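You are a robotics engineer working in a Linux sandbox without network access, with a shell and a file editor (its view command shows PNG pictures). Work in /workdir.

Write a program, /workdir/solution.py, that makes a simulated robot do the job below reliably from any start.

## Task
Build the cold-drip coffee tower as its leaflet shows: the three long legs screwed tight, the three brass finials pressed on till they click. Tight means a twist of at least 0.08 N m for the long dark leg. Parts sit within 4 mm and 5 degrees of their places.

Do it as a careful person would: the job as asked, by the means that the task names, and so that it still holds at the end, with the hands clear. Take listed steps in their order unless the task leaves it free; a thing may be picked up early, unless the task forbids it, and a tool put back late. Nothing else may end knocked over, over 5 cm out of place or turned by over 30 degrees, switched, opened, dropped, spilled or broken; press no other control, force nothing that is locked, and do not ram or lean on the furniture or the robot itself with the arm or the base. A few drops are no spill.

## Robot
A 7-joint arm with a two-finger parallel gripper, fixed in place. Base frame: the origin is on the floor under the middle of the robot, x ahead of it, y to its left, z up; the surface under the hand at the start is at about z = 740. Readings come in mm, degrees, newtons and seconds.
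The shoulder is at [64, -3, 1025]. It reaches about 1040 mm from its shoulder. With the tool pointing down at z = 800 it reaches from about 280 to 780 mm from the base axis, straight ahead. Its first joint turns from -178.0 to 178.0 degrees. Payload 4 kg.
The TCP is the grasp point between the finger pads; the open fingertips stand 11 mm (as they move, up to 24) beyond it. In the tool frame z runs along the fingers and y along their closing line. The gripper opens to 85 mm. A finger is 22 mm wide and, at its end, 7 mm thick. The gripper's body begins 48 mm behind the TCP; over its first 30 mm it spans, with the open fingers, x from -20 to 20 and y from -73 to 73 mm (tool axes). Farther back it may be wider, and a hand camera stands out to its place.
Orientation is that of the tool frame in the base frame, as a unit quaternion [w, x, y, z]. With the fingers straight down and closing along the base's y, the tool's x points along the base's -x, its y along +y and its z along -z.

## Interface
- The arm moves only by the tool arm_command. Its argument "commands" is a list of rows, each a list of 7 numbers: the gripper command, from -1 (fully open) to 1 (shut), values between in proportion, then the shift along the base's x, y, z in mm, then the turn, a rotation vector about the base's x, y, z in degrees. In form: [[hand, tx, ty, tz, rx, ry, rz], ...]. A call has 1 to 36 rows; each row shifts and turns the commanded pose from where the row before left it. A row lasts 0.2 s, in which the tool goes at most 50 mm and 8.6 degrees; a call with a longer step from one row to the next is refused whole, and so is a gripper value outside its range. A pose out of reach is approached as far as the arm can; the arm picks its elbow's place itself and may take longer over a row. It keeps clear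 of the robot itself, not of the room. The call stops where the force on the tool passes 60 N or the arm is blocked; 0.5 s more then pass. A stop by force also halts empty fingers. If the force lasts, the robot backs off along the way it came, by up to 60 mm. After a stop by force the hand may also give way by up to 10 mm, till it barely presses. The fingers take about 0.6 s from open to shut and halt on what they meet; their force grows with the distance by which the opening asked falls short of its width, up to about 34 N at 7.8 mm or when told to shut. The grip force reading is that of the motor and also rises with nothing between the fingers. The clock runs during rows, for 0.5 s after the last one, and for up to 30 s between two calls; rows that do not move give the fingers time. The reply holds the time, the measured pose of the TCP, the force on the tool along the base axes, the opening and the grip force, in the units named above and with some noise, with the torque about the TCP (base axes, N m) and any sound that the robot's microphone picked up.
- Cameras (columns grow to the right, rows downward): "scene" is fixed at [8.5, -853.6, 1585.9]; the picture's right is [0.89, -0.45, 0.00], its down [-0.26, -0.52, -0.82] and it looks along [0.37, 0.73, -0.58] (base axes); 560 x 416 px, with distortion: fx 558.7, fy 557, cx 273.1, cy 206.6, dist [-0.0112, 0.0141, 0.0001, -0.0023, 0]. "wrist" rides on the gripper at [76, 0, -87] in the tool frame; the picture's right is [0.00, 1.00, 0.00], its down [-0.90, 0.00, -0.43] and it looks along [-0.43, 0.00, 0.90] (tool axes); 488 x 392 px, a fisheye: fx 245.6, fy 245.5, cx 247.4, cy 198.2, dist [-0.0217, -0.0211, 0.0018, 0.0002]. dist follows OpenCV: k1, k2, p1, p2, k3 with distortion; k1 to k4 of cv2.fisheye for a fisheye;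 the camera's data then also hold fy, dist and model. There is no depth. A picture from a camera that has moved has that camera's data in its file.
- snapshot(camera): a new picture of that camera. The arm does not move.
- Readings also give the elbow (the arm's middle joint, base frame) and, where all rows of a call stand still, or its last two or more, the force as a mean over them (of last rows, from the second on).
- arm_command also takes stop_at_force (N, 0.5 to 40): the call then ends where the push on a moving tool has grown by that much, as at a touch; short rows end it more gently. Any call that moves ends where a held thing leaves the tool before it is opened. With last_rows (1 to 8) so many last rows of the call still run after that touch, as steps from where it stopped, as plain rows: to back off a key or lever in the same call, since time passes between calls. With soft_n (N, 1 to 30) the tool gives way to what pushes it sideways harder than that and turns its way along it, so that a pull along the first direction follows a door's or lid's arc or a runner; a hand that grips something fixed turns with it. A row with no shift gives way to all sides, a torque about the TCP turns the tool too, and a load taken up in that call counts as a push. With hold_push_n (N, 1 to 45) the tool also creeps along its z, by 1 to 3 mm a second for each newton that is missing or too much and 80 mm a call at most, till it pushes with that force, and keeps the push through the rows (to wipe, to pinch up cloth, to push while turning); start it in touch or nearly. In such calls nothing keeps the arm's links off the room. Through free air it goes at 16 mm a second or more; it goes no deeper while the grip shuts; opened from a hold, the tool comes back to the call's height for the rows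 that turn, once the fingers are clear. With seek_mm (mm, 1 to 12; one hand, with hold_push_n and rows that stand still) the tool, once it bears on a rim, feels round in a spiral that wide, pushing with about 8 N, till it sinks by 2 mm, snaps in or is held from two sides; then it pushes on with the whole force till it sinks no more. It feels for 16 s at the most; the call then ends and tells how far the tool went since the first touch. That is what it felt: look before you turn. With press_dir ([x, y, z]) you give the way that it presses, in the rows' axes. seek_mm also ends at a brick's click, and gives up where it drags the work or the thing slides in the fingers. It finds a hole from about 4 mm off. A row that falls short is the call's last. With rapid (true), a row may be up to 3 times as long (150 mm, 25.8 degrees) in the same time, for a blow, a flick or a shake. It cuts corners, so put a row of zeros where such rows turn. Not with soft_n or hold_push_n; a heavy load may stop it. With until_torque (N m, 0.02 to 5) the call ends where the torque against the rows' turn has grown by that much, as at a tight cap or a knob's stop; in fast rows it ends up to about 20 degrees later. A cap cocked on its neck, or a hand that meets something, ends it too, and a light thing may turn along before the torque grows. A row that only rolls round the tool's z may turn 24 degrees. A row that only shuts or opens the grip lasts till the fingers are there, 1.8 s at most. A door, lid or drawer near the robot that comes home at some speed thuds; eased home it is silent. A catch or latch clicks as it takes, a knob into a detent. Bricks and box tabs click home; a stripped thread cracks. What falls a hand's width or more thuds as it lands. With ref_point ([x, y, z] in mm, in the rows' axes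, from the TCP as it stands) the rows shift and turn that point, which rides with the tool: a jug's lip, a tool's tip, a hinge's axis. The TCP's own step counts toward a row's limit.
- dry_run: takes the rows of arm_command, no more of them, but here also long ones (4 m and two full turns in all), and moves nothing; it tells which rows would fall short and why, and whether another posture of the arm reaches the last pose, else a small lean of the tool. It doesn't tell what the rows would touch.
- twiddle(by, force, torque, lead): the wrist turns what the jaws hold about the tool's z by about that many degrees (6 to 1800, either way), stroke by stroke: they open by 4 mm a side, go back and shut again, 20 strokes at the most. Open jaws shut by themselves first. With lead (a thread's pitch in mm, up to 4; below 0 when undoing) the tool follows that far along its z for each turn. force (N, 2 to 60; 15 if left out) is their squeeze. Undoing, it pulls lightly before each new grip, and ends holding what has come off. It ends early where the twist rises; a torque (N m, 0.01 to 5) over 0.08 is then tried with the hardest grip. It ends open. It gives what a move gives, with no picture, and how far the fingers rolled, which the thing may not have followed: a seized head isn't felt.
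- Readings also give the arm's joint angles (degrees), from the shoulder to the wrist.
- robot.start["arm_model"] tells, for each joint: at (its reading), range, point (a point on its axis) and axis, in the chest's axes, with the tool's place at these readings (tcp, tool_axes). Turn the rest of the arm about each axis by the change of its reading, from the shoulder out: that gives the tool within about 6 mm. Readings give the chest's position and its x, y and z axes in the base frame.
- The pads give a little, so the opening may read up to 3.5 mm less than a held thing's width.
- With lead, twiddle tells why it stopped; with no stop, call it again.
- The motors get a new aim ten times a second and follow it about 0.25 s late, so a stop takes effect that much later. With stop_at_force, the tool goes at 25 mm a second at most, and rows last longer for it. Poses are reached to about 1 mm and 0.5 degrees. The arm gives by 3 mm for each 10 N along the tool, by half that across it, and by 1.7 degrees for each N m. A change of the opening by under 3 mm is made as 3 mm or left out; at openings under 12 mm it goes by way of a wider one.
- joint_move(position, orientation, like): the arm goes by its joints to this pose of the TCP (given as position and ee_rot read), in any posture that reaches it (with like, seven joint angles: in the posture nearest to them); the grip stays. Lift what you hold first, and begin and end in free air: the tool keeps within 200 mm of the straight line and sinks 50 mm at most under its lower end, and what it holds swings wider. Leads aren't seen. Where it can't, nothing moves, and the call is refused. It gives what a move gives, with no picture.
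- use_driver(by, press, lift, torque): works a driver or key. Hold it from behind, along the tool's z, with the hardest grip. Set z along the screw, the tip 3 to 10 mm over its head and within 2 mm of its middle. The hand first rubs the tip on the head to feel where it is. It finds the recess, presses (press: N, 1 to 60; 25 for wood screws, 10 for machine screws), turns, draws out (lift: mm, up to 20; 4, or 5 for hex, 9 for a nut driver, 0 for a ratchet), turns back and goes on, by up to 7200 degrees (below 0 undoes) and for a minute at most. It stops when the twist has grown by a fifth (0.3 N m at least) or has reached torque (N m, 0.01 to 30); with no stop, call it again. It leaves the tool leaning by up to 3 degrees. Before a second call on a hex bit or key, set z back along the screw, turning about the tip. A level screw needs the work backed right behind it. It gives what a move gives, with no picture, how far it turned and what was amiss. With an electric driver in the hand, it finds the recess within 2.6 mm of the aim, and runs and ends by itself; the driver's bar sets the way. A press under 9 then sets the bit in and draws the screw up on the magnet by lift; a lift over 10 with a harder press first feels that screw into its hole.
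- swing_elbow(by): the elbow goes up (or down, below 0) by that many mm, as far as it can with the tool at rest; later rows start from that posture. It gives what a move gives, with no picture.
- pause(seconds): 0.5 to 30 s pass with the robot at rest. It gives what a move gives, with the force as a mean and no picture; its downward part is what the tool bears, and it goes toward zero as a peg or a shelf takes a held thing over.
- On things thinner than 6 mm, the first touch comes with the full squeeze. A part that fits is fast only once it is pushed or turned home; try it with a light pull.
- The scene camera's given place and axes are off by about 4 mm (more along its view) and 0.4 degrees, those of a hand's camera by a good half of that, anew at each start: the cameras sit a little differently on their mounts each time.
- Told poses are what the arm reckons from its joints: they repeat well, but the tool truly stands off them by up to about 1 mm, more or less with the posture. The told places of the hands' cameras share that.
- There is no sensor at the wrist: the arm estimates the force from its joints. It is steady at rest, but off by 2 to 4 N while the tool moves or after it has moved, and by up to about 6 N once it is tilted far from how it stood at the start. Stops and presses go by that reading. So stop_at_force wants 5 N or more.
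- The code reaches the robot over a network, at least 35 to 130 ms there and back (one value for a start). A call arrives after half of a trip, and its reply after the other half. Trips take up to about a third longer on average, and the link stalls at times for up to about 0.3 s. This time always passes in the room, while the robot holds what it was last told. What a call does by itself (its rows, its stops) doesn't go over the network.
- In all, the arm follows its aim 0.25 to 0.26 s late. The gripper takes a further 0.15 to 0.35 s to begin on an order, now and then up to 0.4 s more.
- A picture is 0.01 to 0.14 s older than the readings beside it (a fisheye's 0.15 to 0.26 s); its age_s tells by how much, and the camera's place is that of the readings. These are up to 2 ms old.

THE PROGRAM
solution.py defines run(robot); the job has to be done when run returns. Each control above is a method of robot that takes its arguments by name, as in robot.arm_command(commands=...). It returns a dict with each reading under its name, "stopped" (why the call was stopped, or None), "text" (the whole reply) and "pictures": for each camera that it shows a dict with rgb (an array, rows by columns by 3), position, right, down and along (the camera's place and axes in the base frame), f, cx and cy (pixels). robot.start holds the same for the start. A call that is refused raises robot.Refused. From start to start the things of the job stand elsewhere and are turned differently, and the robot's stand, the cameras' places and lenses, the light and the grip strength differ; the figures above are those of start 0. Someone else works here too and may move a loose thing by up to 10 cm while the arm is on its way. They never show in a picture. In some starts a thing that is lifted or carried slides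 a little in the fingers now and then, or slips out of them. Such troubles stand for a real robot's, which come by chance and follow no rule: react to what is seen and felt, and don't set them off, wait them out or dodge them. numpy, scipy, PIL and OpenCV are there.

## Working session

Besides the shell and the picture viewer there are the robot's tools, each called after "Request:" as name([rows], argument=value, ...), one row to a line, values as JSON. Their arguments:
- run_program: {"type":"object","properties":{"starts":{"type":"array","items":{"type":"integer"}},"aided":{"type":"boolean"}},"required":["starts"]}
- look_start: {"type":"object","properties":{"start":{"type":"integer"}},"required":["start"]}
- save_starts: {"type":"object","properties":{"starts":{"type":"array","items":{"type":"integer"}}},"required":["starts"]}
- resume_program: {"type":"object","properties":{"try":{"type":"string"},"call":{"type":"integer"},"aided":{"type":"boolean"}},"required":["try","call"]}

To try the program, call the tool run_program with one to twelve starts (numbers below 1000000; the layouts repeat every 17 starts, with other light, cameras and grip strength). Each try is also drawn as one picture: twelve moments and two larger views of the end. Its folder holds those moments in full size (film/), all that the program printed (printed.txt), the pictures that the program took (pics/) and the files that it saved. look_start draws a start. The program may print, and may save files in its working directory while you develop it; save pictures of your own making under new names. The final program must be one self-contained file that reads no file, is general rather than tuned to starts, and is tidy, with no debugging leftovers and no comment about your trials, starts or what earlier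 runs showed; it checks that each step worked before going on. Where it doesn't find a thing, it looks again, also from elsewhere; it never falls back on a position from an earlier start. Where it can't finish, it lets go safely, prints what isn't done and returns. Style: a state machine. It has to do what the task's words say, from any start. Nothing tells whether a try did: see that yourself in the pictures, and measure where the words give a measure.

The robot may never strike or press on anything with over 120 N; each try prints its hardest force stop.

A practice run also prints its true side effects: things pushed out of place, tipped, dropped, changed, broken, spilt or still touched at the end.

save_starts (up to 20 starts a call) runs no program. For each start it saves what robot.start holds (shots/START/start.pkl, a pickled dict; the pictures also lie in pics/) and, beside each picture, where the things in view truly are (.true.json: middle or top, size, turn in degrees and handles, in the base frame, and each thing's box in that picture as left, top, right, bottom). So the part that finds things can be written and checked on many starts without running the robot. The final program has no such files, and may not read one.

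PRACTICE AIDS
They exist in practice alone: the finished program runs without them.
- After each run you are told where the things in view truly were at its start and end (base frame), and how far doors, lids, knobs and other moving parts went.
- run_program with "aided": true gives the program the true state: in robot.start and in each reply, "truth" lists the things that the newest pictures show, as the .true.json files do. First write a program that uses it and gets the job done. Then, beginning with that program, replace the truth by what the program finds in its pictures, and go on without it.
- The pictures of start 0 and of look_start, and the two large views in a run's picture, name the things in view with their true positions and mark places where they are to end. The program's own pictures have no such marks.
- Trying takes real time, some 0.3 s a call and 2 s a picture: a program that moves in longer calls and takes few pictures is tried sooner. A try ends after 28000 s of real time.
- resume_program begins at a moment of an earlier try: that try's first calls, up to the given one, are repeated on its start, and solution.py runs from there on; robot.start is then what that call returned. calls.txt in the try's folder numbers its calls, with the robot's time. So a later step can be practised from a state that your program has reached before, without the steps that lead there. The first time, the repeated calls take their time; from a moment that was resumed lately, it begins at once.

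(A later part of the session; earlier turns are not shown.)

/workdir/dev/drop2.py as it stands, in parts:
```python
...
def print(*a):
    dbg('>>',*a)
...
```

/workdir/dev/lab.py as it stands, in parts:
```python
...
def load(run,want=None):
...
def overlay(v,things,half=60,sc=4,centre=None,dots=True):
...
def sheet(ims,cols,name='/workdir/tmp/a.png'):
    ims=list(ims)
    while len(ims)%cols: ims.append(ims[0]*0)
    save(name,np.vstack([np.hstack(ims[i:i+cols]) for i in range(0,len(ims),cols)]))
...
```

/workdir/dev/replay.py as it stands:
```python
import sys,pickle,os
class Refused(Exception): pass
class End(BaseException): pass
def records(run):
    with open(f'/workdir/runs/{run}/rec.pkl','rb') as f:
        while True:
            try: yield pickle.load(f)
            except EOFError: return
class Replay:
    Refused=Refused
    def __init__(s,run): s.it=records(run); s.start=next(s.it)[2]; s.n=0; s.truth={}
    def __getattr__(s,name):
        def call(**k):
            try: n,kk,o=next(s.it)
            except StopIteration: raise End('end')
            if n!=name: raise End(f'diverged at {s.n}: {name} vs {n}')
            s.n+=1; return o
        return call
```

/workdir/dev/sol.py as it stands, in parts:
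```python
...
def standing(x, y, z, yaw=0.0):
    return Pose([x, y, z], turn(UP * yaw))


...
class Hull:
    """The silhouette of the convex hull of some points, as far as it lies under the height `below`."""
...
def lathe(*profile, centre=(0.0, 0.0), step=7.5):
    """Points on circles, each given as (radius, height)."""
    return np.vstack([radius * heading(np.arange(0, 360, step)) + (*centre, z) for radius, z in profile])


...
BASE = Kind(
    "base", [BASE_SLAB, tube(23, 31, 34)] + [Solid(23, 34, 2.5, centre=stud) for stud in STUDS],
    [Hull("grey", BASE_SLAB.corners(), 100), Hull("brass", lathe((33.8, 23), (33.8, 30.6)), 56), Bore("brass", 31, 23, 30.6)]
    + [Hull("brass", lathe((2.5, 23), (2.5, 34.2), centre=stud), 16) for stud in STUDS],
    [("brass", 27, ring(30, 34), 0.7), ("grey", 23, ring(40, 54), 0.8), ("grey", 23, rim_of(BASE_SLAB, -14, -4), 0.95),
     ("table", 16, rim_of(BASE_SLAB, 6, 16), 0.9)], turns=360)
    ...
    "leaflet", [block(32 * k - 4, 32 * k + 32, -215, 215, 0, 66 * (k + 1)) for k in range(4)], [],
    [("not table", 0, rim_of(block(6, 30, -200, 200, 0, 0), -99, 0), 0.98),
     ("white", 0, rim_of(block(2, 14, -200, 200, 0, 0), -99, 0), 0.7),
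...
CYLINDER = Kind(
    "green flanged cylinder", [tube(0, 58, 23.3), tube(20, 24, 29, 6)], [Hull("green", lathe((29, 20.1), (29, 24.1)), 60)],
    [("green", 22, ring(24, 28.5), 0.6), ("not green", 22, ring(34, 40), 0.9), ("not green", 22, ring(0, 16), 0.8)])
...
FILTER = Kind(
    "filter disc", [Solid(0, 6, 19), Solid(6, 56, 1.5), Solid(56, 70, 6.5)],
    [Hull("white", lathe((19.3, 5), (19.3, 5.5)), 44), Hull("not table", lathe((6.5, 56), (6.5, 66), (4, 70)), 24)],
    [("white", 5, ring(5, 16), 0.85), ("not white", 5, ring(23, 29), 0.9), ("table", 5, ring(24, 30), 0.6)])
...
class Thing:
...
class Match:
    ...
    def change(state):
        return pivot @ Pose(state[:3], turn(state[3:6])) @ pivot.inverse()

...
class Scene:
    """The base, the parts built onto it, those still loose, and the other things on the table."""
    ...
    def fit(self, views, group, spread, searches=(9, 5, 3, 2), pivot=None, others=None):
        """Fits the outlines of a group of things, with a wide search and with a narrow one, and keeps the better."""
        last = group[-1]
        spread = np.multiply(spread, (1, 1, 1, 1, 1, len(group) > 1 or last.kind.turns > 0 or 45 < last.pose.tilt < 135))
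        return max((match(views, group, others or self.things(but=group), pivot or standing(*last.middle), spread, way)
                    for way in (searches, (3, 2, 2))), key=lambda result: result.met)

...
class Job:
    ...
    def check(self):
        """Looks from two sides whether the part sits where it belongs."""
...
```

View /workdir/tmp/a.png

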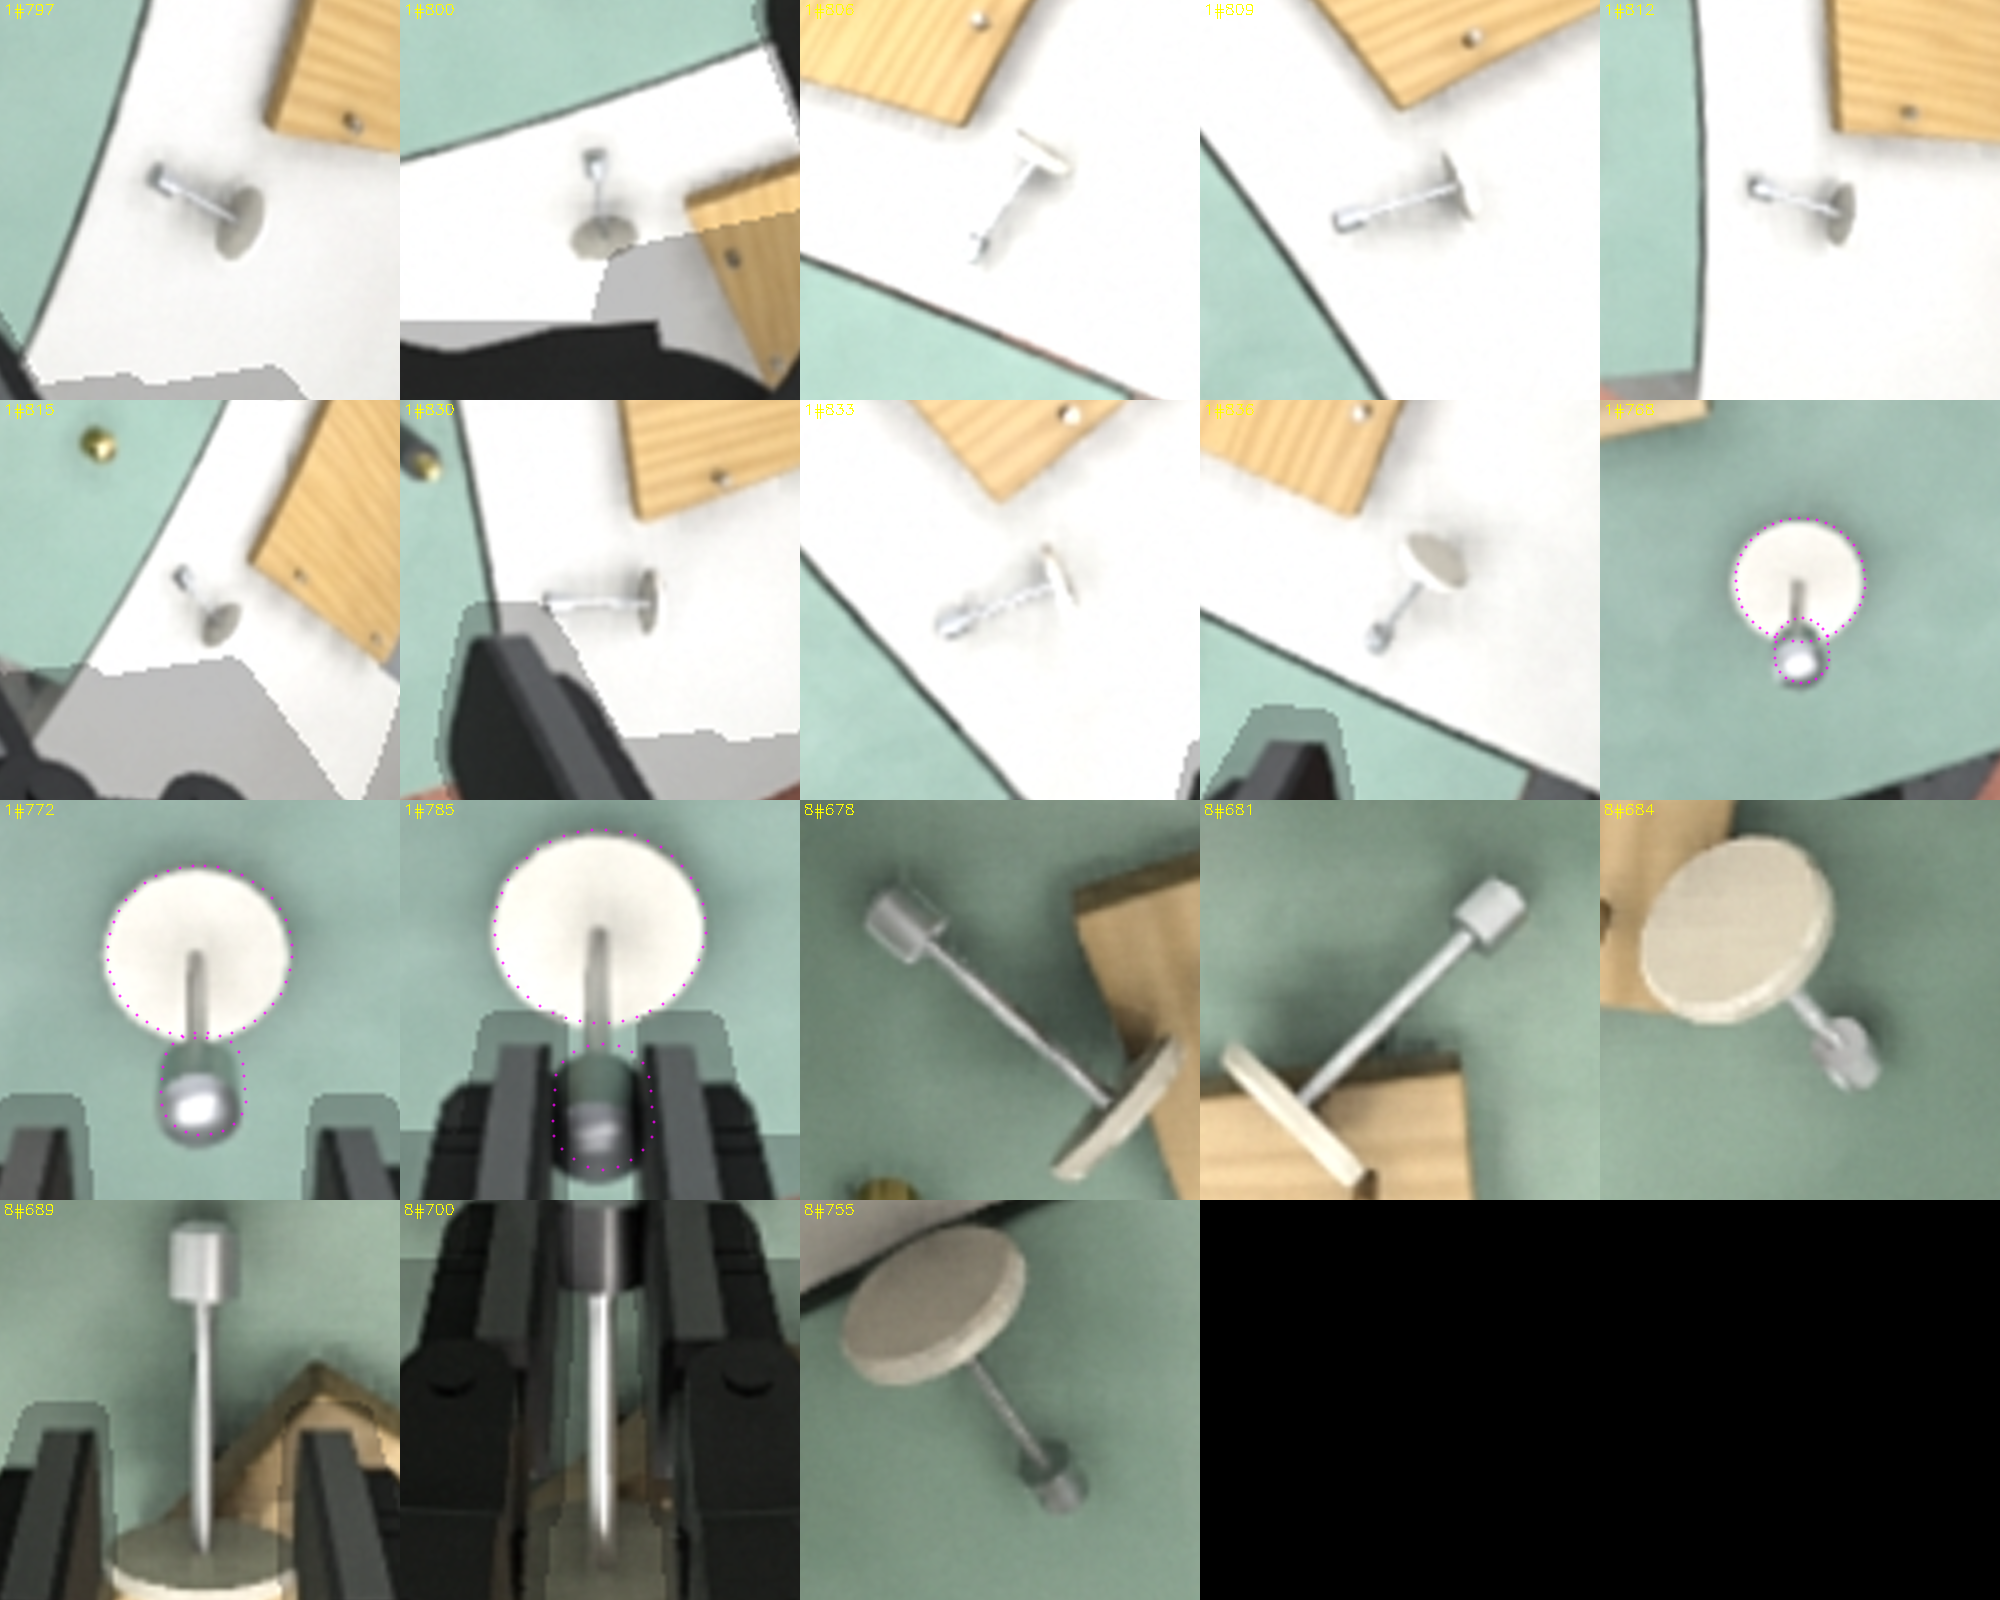

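```bash
cd /workdir/dev; cat > mkset_f.py <<'E'
from lab import *
import pickle
out=[]
for d in sorted(glob.glob('/workdir/runs/02*')+glob.glob('/workdir/runs/019*')):
    run=os.path.basename(d)
    if not os.path.exists(d+'/rec.pkl'): continue
    log=open(d+'/log.txt').read()
    if '[7] check filter' not in log: continue
    V=load(run,lambda n,s,st,p: s in(6,7) and st=='check')
    for s in (6,7):
        L=[v for v in V.values() if v.step==s][-2:]
        m=re.findall(r'\[6\] check.*?match green flange 1 v 2 .*?-> \[([^\]]*)\]',log,re.S)
        if len(L)==2 and m:
            for v in L: v.truth=None
            out.append((run,s,np.array(m[-1].split(),float),L))
pickle.dump(out,open('/workdir/tmp/filtercheck.pkl','wb')); print(len(out))
E
python mkset_f.py; cat > q.py <<'E'
from lab import *
import pickle
D=pickle.load(open('/workdir/tmp/filtercheck.pkl','rb'))
disc=FILTER.outlines[0]
alts={'old':FILTER.outlines,'cyl':[disc,Hull("not table", lathe((6.5, 56), (6.5, 70)), 24)],
'knob only':[Hull("not table", lathe((6.5, 56), (6.5, 70)), 30)],
'top':[Hull("white", lathe((6.3, 69.9), (6.3, 70)), 30)],
'top+disc':[disc,Hull("white", lathe((6.3, 69.9), (6.3, 70)), 30)],
'knob+wire':[Hull("not table", lathe((6.5, 56), (6.5, 70)), 30),Hull("wire", lathe((1.5, 10), (1.5, 54)), 24)]}
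for name,o in alts.items():
    k=replace(FILTER,outlines=o); R={6:[],7:[]}; off=[]
    for run,s,p,L in D:
        sc=Scene(); sc.base=Thing(BASE,standing(0,900,740)); sc.built=[Thing(CYLINDER,standing(*p[:2],866))]
        t=Thing(k,standing(*p[:2],870)); r=sc.fit(L,[t],(2,2,.5,2,2,2),(5,3,2,2)); R[s].append(r.met/r.shown)
        if s==7: q=r.change@t.pose; off.append((np.linalg.norm(q((0,0,35))-t.middle),q.tilt))
    print(name,'present',np.round(np.sort(R[7])[:6],2),np.round(np.median(R[7]),2),'empty',np.round(np.sort(R[6])[::-1][:6],2),'max off',np.max(off,0))
ims=[]
for run,s,p,L in D[:24]: ims.append(overlay(L[0],[Thing(replace(FILTER,outlines=alts['cyl']),standing(*p[:2],870))],40,3,dots=False))
sheet(ims,8)
E
python q.py
```

```text
40
old present [0.38 0.42 0.43 0.49 0.51 0.52] 0.58 empty [0.65 0.59 0.52 0.52 0.51 0.51] max off [1.63 3.18]
cyl present [0.4  0.43 0.45 0.47 0.49 0.5 ] 0.52 empty [0.57 0.56 0.56 0.51 0.49 0.48] max off [1.71 3.72]
knob only present [0.38 0.38 0.42 0.42 0.45 0.48] 0.6 empty [0.3  0.3  0.27 0.27 0.25 0.25] max off [2.44 1.27]
top present [0.57 0.65 0.68 0.72 0.72 0.72] 0.76 empty [0.42 0.42 0.42 0.37 0.37 0.33] max off [1.73 0.74]
top+disc present [0.5  0.52 0.53 0.54 0.55 0.56] 0.58 empty [0.65 0.58 0.53 0.52 0.52 0.52] max off [1.33 3.84]
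knob+wire present [0.27 0.31 0.36 0.36 0.37 0.38] 0.47 empty [0.26 0.25 0.22 0.2  0.19 0.19] max off [2.45 3.04]
```

View /workdir/tmp/a.png

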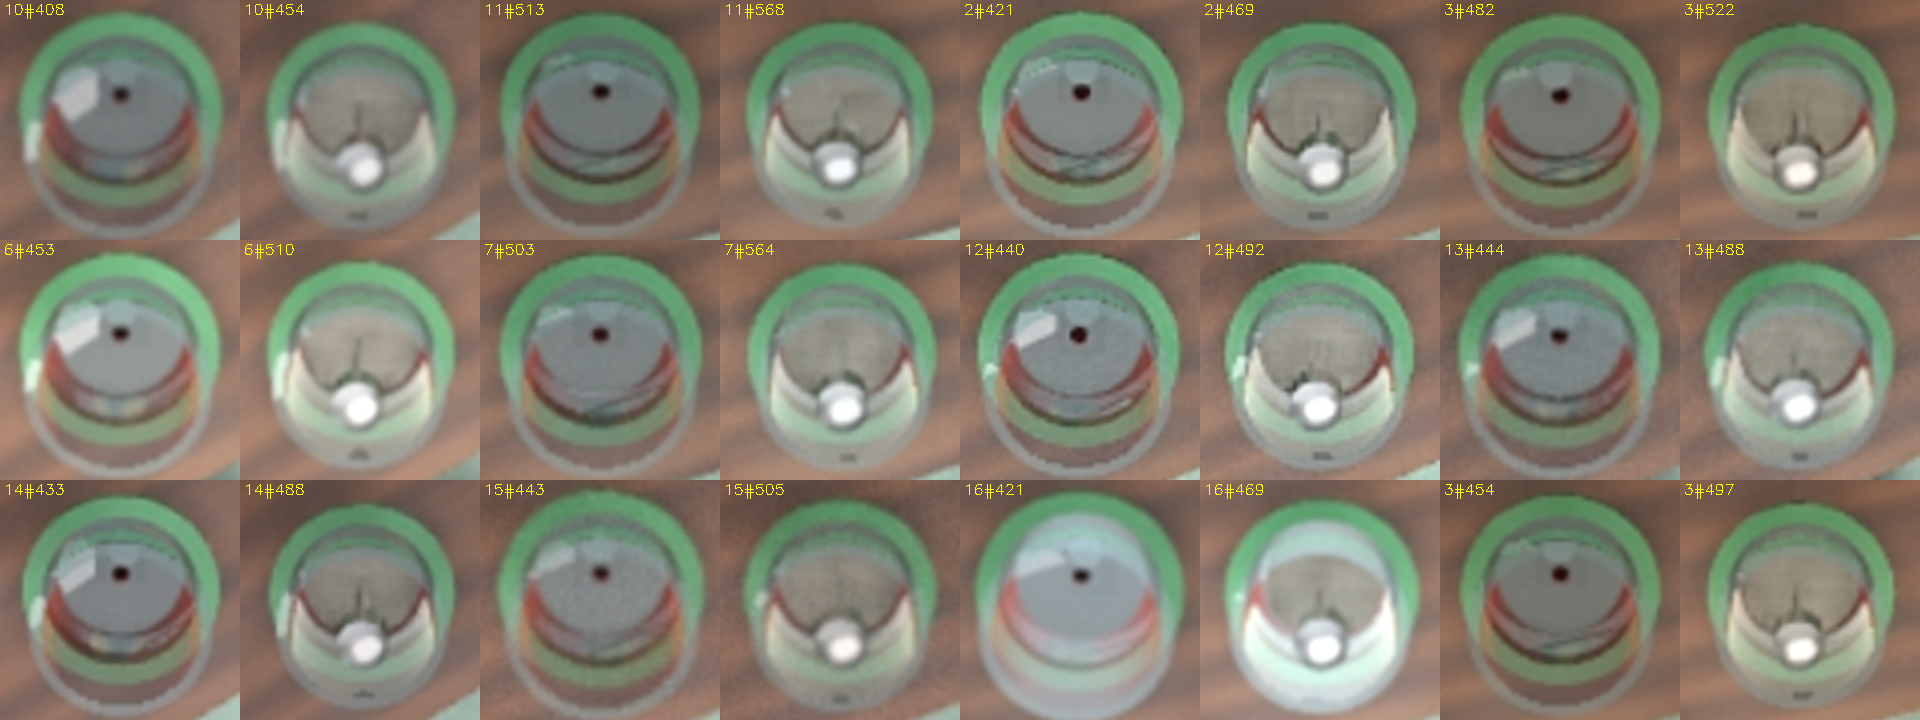

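```bash
cd /workdir; wc -l src/*.py; cat dev/build.sh; cat src/a_head.py src/b_shapes.py
```

```text
   94 src/a_head.py
  347 src/b_shapes.py
  281 src/c_sight.py
  222 src/d_arm.py
  266 src/e_scene.py
  217 src/f_plan.py
  510 src/g_job.py
 1937 total
#!/bin/bash
cd /workdir; cat src/[a-z]_*.py > dev/sol.py
if [ "$1" == final ]; then cp dev/sol.py solution.py; else cat dev/sol.py dev/${1:-hook}.py > solution.py 2>/dev/null; fi
"""Builds the cold-drip coffee tower. Lengths are in mm, angles in degrees, forces in newtons."""
from contextlib import suppress
from copy import copy
from dataclasses import dataclass, field, replace
from itertools import product

import cv2
import numpy as np
from scipy.ndimage import gaussian_filter1d
from scipy.spatial import Delaunay
from scipy.spatial.transform import Rotation

UP = np.array([0.0, 0.0, 1.0])
TABLE = 740.0


class Trouble(Exception):
    """Something did not go as intended; the message says what was seen or felt."""


# ---------------------------------------------------------------- geometry

def unit(v):
    v = np.asarray(v, float)
    return v / (np.linalg.norm(v, axis=-1, keepdims=True) + 1e-12)


def wrap(angle):
    return (angle + 180.0) % 360.0 - 180.0


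def heading(angle):
    a = np.radians(angle)
    return np.stack([np.cos(a), np.sin(a), 0 * a], -1)


def bearing(v):
    v = np.asarray(v, float)
    return np.degrees(np.arctan2(v[..., 1], v[..., 0]))


def turn(vector):
    """The rotation matrix of a rotation vector."""
    return Rotation.from_rotvec(vector, degrees=True).as_matrix()


def turn_vector(matrix):
    return Rotation.from_matrix(matrix).as_rotvec(degrees=True)


def pointing_down(yaw, lean=0.0):
    """Tool axes with the camera's side toward `yaw` and the fingers swung that way by `lean`."""
    return turn(UP * yaw) @ turn([0, -lean, 0]) @ np.diag([1.0, -1.0, -1.0])


@dataclass
class Pose:
    p: np.ndarray
    R: np.ndarray = field(default_factory=lambda: np.eye(3))

    def __post_init__(self):
        self.p = np.array(self.p, float)

    def __call__(self, points):
        return np.asarray(points, float) @ self.R.T + self.p

    def __matmul__(self, other):
        return Pose(self(other.p), self.R @ other.R)

    def inverse(self):
        return Pose(-self.p @ self.R, self.R.T)

    def moved(self, shift):
        return Pose(self.p + shift, self.R)

    def at_height(self, z):
        return Pose([self.p[0], self.p[1], z], self.R)

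    @property
    def yaw(self):
        return float(bearing(self.R[:, 0]))

    @property
    def tilt(self):
        return float(np.degrees(np.arccos(np.clip(self.R[2, 2], -1, 1))))


def standing(x, y, z, yaw=0.0):
    return Pose([x, y, z], turn(UP * yaw))


def tipped(tilt):
    return Pose((0, 0, 0), turn([0, tilt, 0]))


# ---------------------------------------------------------------- shapes of the things

@dataclass
class Solid:
    """An upright block with rounded corners; with no half-sides it is a cylinder. One can see through its `hole`."""
    low: float
    high: float
    radius: float = 0.0
    half: tuple = (0.0, 0.0)
    centre: tuple = (0.0, 0.0)
    hole: float = 0.0

    def beside(self, points):
        """How far points lie outside of the block's footprint."""
        x, y = (np.abs(points[..., k] - self.centre[k]) - self.half[k] for k in (0, 1))
        return np.sqrt(np.maximum(x, 0) ** 2 + np.maximum(y, 0) ** 2) + np.minimum(np.maximum(x, y), 0) - self.radius

    def hides(self, points, depth=0.0):
        """Which points lie inside the block by more than that depth."""
        return ((points[..., 2] > self.low + depth) & (points[..., 2] < self.high - depth) & (self.beside(points) < -depth)
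                & (np.hypot(points[..., 0], points[..., 1]) >= self.hole + depth * (self.hole > 0)))

    def corners(self):
        return np.array([(*(np.multiply((i, j), self.half) + self.centre), z)
                         for i, j, z in product((1, -1), (1, -1), (self.low, self.high))])

    def skin(self, step=10.0):
        """Points on the block's walls and on its two ends."""
        if self.radius:
            outline = self.radius * heading(np.linspace(0, 360, max(8, int(6.3 * self.radius / step)), False))[:, :2]
        else:
            corners = np.array([(1, 1), (-1, 1), (-1, -1), (1, -1), (1, 1)]) * self.half
            outline = np.vstack([np.linspace(a, b, int(np.linalg.norm(b - a) / step) + 1, False)
                                 for a, b in zip(corners, corners[1:])])
        levels = np.linspace(self.low, self.high, int((self.high - self.low) / step) + 2)
        rings = [(1.0, z) for z in levels] + [(k, z) for k in (0.66, 0.33) for z in (self.low, self.high)]
        return np.vstack([np.c_[outline * k + self.centre, np.full(len(outline), z)] for k, z in rings])


def block(x0, x1, y0, y1, low, high, hole=0.0):
    return Solid(low, high, half=((x1 - x0) / 2, (y1 - y0) / 2), centre=((x0 + x1) / 2, (y0 + y1) / 2), hole=hole)


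def tube(low, high, radius, wall=2.5):
    return Solid(low, high, radius, hole=radius - wall)


def skin_of(solids, step=9.0):
    return np.vstack([solid.skin(step) for solid in solids])


# The outlines below give, for an eye at some place, points on an edge with the edge's direction and outward side.

@dataclass
class Hull:
    """The silhouette of the convex hull of some points, as far as it lies under the height `below`."""
    colour: str
    points: np.ndarray
    count: int
    below: float = np.inf

    def edge(self, eye):
        rays = self.points - eye
        sight = unit(rays.mean(0))
        across = unit(np.cross(sight, (0.6, 0.8, 0.01)))
        flat = rays @ np.array([across, np.cross(sight, across)]).T / np.maximum(rays @ sight, 5)[:, None]
        order = cv2.convexHull((1000 * flat).astype(np.float32), returnPoints=False)[:, 0]
        order = np.r_[order, order[0]]
        run = np.r_[0, np.cumsum(np.linalg.norm(np.diff(flat[order], axis=0), axis=1))]
        side, share = np.divmod(np.interp((np.arange(self.count) + 0.5) / self.count * run[-1], run, range(len(run))), 1)
        first, last = self.points[order[side.astype(int)]], self.points[order[side.astype(int) + 1]]
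        points, along = first + share[:, None] * (last - first), unit(last - first)
        out = unit(np.cross(along, points - eye))
        out *= np.sign(((points - self.points.mean(0)) * out).sum(1))[:, None]
        keep = points[:, 2] < self.below
        return points[keep], along[keep], out[keep]


def lathe(*profile, centre=(0.0, 0.0), step=7.5):
    """Points on circles, each given as (radius, height)."""
    return np.vstack([radius * heading(np.arange(0, 360, step)) + (*centre, z) for radius, z in profile])


@dataclass
class Bore:
    """The outline of a round hole; a blind one shows only from below."""
    colour: str
    radius: float
    low: float
    high: float
    centre: tuple = (0.0, 0.0)
    blind: bool = False

    def edge(self, eye):
        out = heading(np.linspace(0, 360, int(np.clip(2 * self.radius, 12, 56)), False))
        points = self.radius * out + (*self.centre, 0.0)
        points[:, 2] = np.where(((eye - points) * out).sum(1) < 0, self.low, self.high)
        if self.blind and unit(eye)[2] > -0.25:
            points = out = np.zeros((0, 3))
        return points, np.cross(UP, out), -out


@dataclass
class Band:
    """A thin coloured line round a glass."""
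    colour: str
    radius: float
    height: float

    def edge(self, eye):
        out = heading(np.linspace(0, 360, 60, False))
        return self.radius * out + self.height * UP, np.cross(UP, out), out


def ring(inner, outer, centres=((0.0, 0.0),)):
    def region(xy):
        distances = [np.linalg.norm(xy - centre, axis=-1) for centre in centres]
        return np.any([(d >= inner) & (d <= outer) for d in distances], axis=0)
    return region


def rim_of(solid, inner, outer):
    def region(xy):
        distance = solid.beside(xy)
        return (distance >= inner) & (distance <= outer)
    return region


@dataclass(eq=False)
class Kind:
    """How a kind of thing is built, from the middle of its underside, and how it is told from others.

    Each clue is (colour, height, region, share): so large a share of the region has that colour.
    """
    name: str
    solids: list
    outlines: list
    clues: list
    rests_at: float = TABLE
    turns: int = 0

    @property
    def height(self):
        return max(solid.high for solid in self.solids)

    @property
    def reach(self):
        return max(solid.radius + max(np.abs(solid.centre) + solid.half) for solid in self.solids)

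    def resting(self, tilt, yaw=0.0, level=0.0):
        """Its pose when it lies at that tilt on a level plane, with its middle over the origin."""
        x, z = tipped(tilt)((0, 0, self.height / 2))[0], tipped(tilt)(skin_of(self.solids))[:, 2].min()
        return standing(0, 0, level, yaw) @ tipped(tilt).moved((-x, 0, -z))


STUDS = ((58.0, 0.0), (-35.0, -60.0), (-35.0, 60.0))
BASE_SLAB = block(-62.4, 85.5, -85.0, 85.0, 8.0, 21.2)
PLATE_SLAB = block(-49.8, 73.0, -74.9, 74.9, 0.0, 8.2, hole=24.0)
RACK_SLAB = block(-58.0, 58.0, -82.0, 82.0, 0.0, 14.0)
STAND_SLAB = block(-30.0, 30.0, -30.0, 30.0, 0.0, 12.0)

BASE = Kind(
    "base", [BASE_SLAB, tube(23, 31, 34)] + [Solid(23, 34, 2.5, centre=stud) for stud in STUDS],
    [Hull("grey", BASE_SLAB.corners(), 100), Hull("brass", lathe((33.8, 23), (33.8, 30.6)), 56), Bore("brass", 31, 23, 30.6)]
    + [Hull("brass", lathe((2.5, 23), (2.5, 34.2), centre=stud), 16) for stud in STUDS],
    [("brass", 27, ring(30, 34), 0.7), ("grey", 23, ring(40, 54), 0.8), ("grey", 23, rim_of(BASE_SLAB, -14, -4), 0.95),
     ("table", 16, rim_of(BASE_SLAB, 6, 16), 0.9)], turns=360)
RACK = Kind(
    "rack", [RACK_SLAB] + [Solid(14, 26, 3, centre=peg) for peg in product((-35, 35), (-55, 0, 55))],
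    [Hull("wood", RACK_SLAB.corners(), 80)],
    [("wood", 14, rim_of(RACK_SLAB, -14, -3), 0.9), ("wood", 14, rim_of(RACK_SLAB, -60, -14), 0.6),
     ("table", 10, rim_of(RACK_SLAB, 6, 16), 0.85)], turns=180)
STAND = Kind(
    "stand", [STAND_SLAB, Solid(12, 72, 8)], [Hull("wood", STAND_SLAB.corners(), 60)],
    [("wood", 12, rim_of(STAND_SLAB, -14, -3), 0.9), ("table", 8, rim_of(STAND_SLAB, 6, 14), 0.85),
     ("wood", 55, ring(0, 5), 0.7)], turns=90)
REST = Kind("shelf rest", [block(-148, 148, y - 5, y + 5, 0, 18) for y in (-42, 42)] + [block(-7, 7, -37, 37, 0, 12)], [], [])
LEAFLET = Kind(
    "leaflet", [block(32 * k - 4, 32 * k + 32, -215, 215, 0, 66 * (k + 1)) for k in range(4)], [],
    [("not table", 0, rim_of(block(6, 30, -200, 200, 0, 0), -99, 0), 0.98),
     ("white", 0, rim_of(block(2, 14, -200, 200, 0, 0), -99, 0), 0.7),
     ("table", 0, rim_of(block(-30, -6, -200, 200, 0, 0), -99, 0), 0.9),
     ("table", 0, ring(0, 10, ((6, -228), (6, 228))), 0.8)], turns=360)
PLATE = Kind(
    "walnut plate", [PLATE_SLAB],
    [Hull("walnut", PLATE_SLAB.corners(), 100), Bore("walnut", 24.1, 0, 8.2)]
    + [Bore("walnut", 4.5, 8, 8, stud) for stud in STUDS],
    [("walnut", 8, rim_of(PLATE_SLAB, -14, -3), 0.98), ("not walnut", 5, ring(0, 19), 0.95),
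     ("walnut", 8, ring(29, 44), 0.95), ("not walnut", 5, rim_of(PLATE_SLAB, 5, 15), 0.95)], 758.0, 360)
LEG = Kind(
    "long leg", [Solid(0, 115, 9), Solid(115, 141, 4)],
    [Hull("dark", lathe((8.85, 0), (8.85, 115)), 56, 114.9), Hull("brass", lathe((3.85, 119), (3.85, 137.7), (2.2, 141)), 20)],
    [("walnut", 108, ring(0, 5), 0.7), ("dark", 70, ring(0, 5), 0.8), ("dark", 30, ring(0, 5), 0.8),
     ("brass", 132, ring(0, 2.5), 0.5), ("not walnut", 90, ring(16, 22), 0.6)], 754.0)
POST = Kind(
    "short post", [Solid(0, 85, 9), Solid(85, 104, 4)],
    [Hull("black", lathe((8.8, 0), (8.8, 85)), 50, 84.9), Hull("brass", lathe((3.85, 87), (3.85, 100), (2.2, 104)), 18)],
    [("black", 72, ring(0, 5), 0.7), ("black", 45, ring(0, 5), 0.7), ("black", 20, ring(0, 5), 0.7),
     ("brass", 98, ring(0, 2.5), 0.4), ("not black", 60, ring(16, 22), 0.6)], 754.0)
BEAKER = Kind(
    "red banded beaker", [tube(0, 75, 29)], [Band("red line", 29.0, 62.9)],
    [("red line", 63, ring(27.5, 30.5), 0.45), ("not red line", 63, ring(0, 22), 0.9),
     ("not red", 63, ring(20, 36), 0.8), ("table", 20, ring(40, 54), 0.6)])
TANK = Kind(
    "blue banded tank", [tube(0, 12, 23.5), tube(12, 80, 30)], [Band("blue line", 30.0, 67.0)],
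    [("blue line", 67, ring(28.5, 31.5), 0.45), ("not table", 10, ring(0, 20), 0.6),
     ("not blue", 12, ring(0, 26), 0.8), ("table", 20, ring(40, 54), 0.6)])
CYLINDER = Kind(
    "green flanged cylinder", [tube(0, 58, 23.3), tube(20, 24, 29, 6)], [Hull("green", lathe((29, 20.1), (29, 24.1)), 60)],
    [("green", 22, ring(24, 28.5), 0.6), ("not green", 22, ring(34, 40), 0.9), ("not green", 22, ring(0, 16), 0.8)])
RED_LID = Kind(
    "red funnel lid", [Solid(0, 6, 26), Solid(6, 15, 29)],
    [Hull("red", lathe((26.2, 0), (29.1, 11), (29.1, 15)), 60), Bore("red", 5.9, 0, 0)],
    [("red", 13, ring(12, 26), 0.95), ("not red", 11, ring(35, 42), 0.9), ("table", 11, ring(37, 44), 0.3)])
BLUE_LID = Kind(
    "blue lid", [Solid(0, 6, 26), Solid(6, 15, 30)],
    [Hull("blue", lathe((26, 0), (30, 12), (30, 14.5)), 60), Bore("blue", 3.4, 13, 13)],
    [("blue", 15, ring(9, 27), 0.95), ("not blue", 11, ring(36, 43), 0.9), ("table", 11, ring(38, 45), 0.3)])
FILTER = Kind(
    "filter disc", [Solid(0, 6, 19), Solid(6, 56, 1.5), Solid(56, 70, 6.5)],
    [Hull("white", lathe((19.3, 5), (19.3, 5.5)), 44), Hull("not table", lathe((6.5, 56), (6.5, 66), (4, 70)), 24)],
    [("white", 5, ring(5, 16), 0.85), ("not white", 5, ring(23, 29), 0.9), ("table", 5, ring(24, 30), 0.6)])
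FINIAL = Kind(
    "brass finial", [Solid(0, 20, 9.5)], [Hull("shiny brass", lathe((9.15, 0), (9.15, 12.5), (7.8, 17.5), (5.8, 20)), 36)],
    [("brass", 10, ring(0, 7), 0.85), ("not brass", 10, ring(16, 22), 0.9), ("table", 10, ring(17, 24), 0.6)])
VALVE = Kind(
    "valve pin", [Solid(0, 88, 2.5), Solid(88, 105, 9)],
    [Hull("brass", lathe((9, 88), (9, 103), (7, 105)), 36), Hull("not table", lathe((2.5, 4), (2.5, 80)), 30, 79.9)],
    [("brass", 97, ring(0, 6), 0.8), ("not brass", 97, ring(15, 21), 0.6), ("wood", 0, ring(14, 26), 0.8)], 752.0)


def spine(low, high, aside=0.0):
    """Points along a thing's axis, or that far to both sides of it."""
    return np.array([(0, y, z) for z in np.linspace(low, high, int((high - low) / 14) + 3) for y in {aside, -aside}])


def hoop(radius, height):
    return lathe((radius, height), step=24)


HOLDERS = {LEG: RACK, POST: RACK, VALVE: STAND, PLATE: REST}

# The flat things that a part can fall onto, with the height of their tops.
BOARDS = {BASE: 23.0, RACK: 14.0, STAND: 12.0, REST: 18.0, PLATE: 8.2}

# The tilts at which a part that has fallen comes to rest.
TILTS = {LEG: (90,), POST: (90,), BEAKER: (90, 180), TANK: (90, 180), CYLINDER: (99, 71, 180), FILTER: (102,),
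         FINIAL: (90, 180), VALVE: (86, 180), RED_LID: (180,), BLUE_LID: (180,), PLATE: ()}
PROPPED = (15, 30, 55, 75, 90, 105, 125, 160)

# Colours that show whichever way up a part is, as (colour, points, share of the points that have it).
PAINT = {
    LEG: [("walnut", spine(6, 110), 0.7), ("dark", spine(6, 110), 0.85), ("brass", spine(121, 137), 0.5),
          ("not walnut", spine(6, 110, 18), 0.7)],
    POST: [("black", spine(5, 80), 0.75), ("brass", spine(90, 100), 0.4), ("not black", spine(5, 80, 18), 0.7)],
    BEAKER: [("red line", hoop(29, 63), 0.45), ("glass", spine(6, 50, 12), 0.7), ("not red", spine(6, 70, 12), 0.8)],
    TANK: [("blue line", hoop(30, 67), 0.45), ("glass", spine(16, 55, 12), 0.7), ("not blue", spine(6, 55, 12), 0.8)],
    CYLINDER: [("green", hoop(26.5, 22), 0.55), ("not green", hoop(38, 22), 0.8), ("glass", spine(34, 54, 10), 0.6)],
    FILTER: [("white", hoop(11, 4), 0.8), ("not white", hoop(28, 4), 0.7), ("not table", spine(59, 67), 0.8),
             ("wire", spine(14, 52), 0.5)],
    FINIAL: [("shiny brass", spine(4, 15, 4), 0.8), ("not brass", spine(-4, 24, 18), 0.85)],
    VALVE: [("shiny brass", spine(91, 102, 4), 0.8), ("not brass", spine(84, 108, 18), 0.8), ("wire", spine(4, 78), 0.5),
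            ("not brass", spine(20, 70, 10), 0.8)],
    RED_LID: [("red", hoop(19, 8), 0.95), ("not red", hoop(39, 8), 0.9)],
    BLUE_LID: [("blue", hoop(19, 8), 0.95), ("not blue", hoop(40, 8), 0.9)],
    PLATE: [("walnut", hoop(36, 8), 0.95), ("not walnut", hoop(14, 4), 0.9),
            ("walnut", block(-43, 66, -68, 68, 8, 8).skin(30)[:18], 0.95),
            ("not walnut", block(-59, 82, -84, 84, 4, 4).skin(30)[:22], 0.85)],
}

# Outlines that help to tell one end of a fallen part from the other.
ENDS = {
    BEAKER: [Hull("glass", lathe((28.7, 0), (28.7, 75)), 60)], TANK: [Hull("glass", lathe((23, 0), (30, 12), (30, 80)), 60)],
    CYLINDER: [Hull("glass", lathe((23, 0), (23, 58)), 50)],
    FILTER: [Hull("wire", lathe((1.5, 10), (1.5, 54)), 24), Hull("white", lathe((19.2, 0), (19.2, 0.5)), 44)],
    FINIAL: [Bore("shiny brass", 4.2, 0, 0, blind=True)],
}


def attitudes(kind, tilt, level, step):
    """The poses of a part that rests at that tilt, with its mark over the origin."""
    pose = kind.resting(tilt, 0.0, level)
    pose = pose.moved(Thing(kind, pose).mark * (-1, -1, 0))
    return [standing(0, 0, 0, yaw) @ pose for yaw in (np.arange(0, 360, step) if kind.turns or tilt % 180 else (0,))]


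@dataclass(eq=False)
class Thing:
    kind: Kind
    pose: Pose

    @property
    def middle(self):
        return self.pose((0, 0, self.kind.height / 2))

    @property
    def mark(self):
        """Where a part's most telling colour is."""
        return self.pose(PAINT[self.kind][0][1].mean(0))

    @property
    def skin(self):
        return self.pose(skin_of(self.kind.solids))

    @property
    def upright(self):
        return self.pose.tilt < 45

    def straighten(self):
        """Drops a slight tilt, and rolls a round thing about its axis till its y is level."""
        if self.pose.tilt < min(5, 150 / self.kind.reach):
            self.pose = standing(*self.middle - self.kind.height / 2 * UP, self.pose.yaw)
        elif not self.kind.turns:
            self.pose = standing(*self.pose.p, bearing(self.pose.R[:, 2])) @ tipped(self.pose.tilt)

    def obstacles(self):
        """Upright solids that take in the thing, each with its frame."""
        if self.pose.tilt < 6:
            return [(standing(*self.pose.p, self.pose.yaw), solid) for solid in self.kind.solids]
        frame = standing(*self.pose.p, bearing(self.pose.R[:, 2]))
        skins = [(frame.inverse() @ self.pose)(solid.skin()) for solid in self.kind.solids]
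        return [(frame, block(*np.c_[points.min(0), points.max(0)].ravel())) for points in skins]

    def beside(self, places):
        """How far places lie outside of the thing's footprint."""
        points = np.insert(places[..., :2], 2, TABLE, axis=-1)
        return np.min([solid.beside(frame.inverse()(points)) for frame, solid in self.obstacles()], axis=0)


def fingertips(opening):
    """How far the fingertips stand beyond the TCP."""
    return np.sqrt(57.15 ** 2 - (opening / 2 - 5.44) ** 2) - 32.9


def hand_solids(opening):
    """The gripper and its camera in the tool's frame."""
    pad, tip = opening / 2, fingertips(opening)
    solids = [Solid(-360, -255, 65), Solid(-255, -100, 47), Solid(-100, -72, 38), block(-30, 30, -42, 42, -100, -70),
              block(30, 92, -16, 16, -125, -80), block(30, 82, -48, 48, -172, -130), block(-56, -30, -25, 25, -125, -78)]
    for side in (1, -1):
        for depth, inner, outer, low, high in ((11, pad, pad + 8, tip - 30, tip), (13, pad, pad + 19, tip - 42, tip - 30),
                                               (20, pad + 2, pad + 31, tip - 60, tip - 40),
                                               (20, 10, max(pad + 31, 52), -95, tip - 60)):
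            solids.append(block(-depth, depth, *sorted((side * inner, side * outer)), low, high))
    return solids
```

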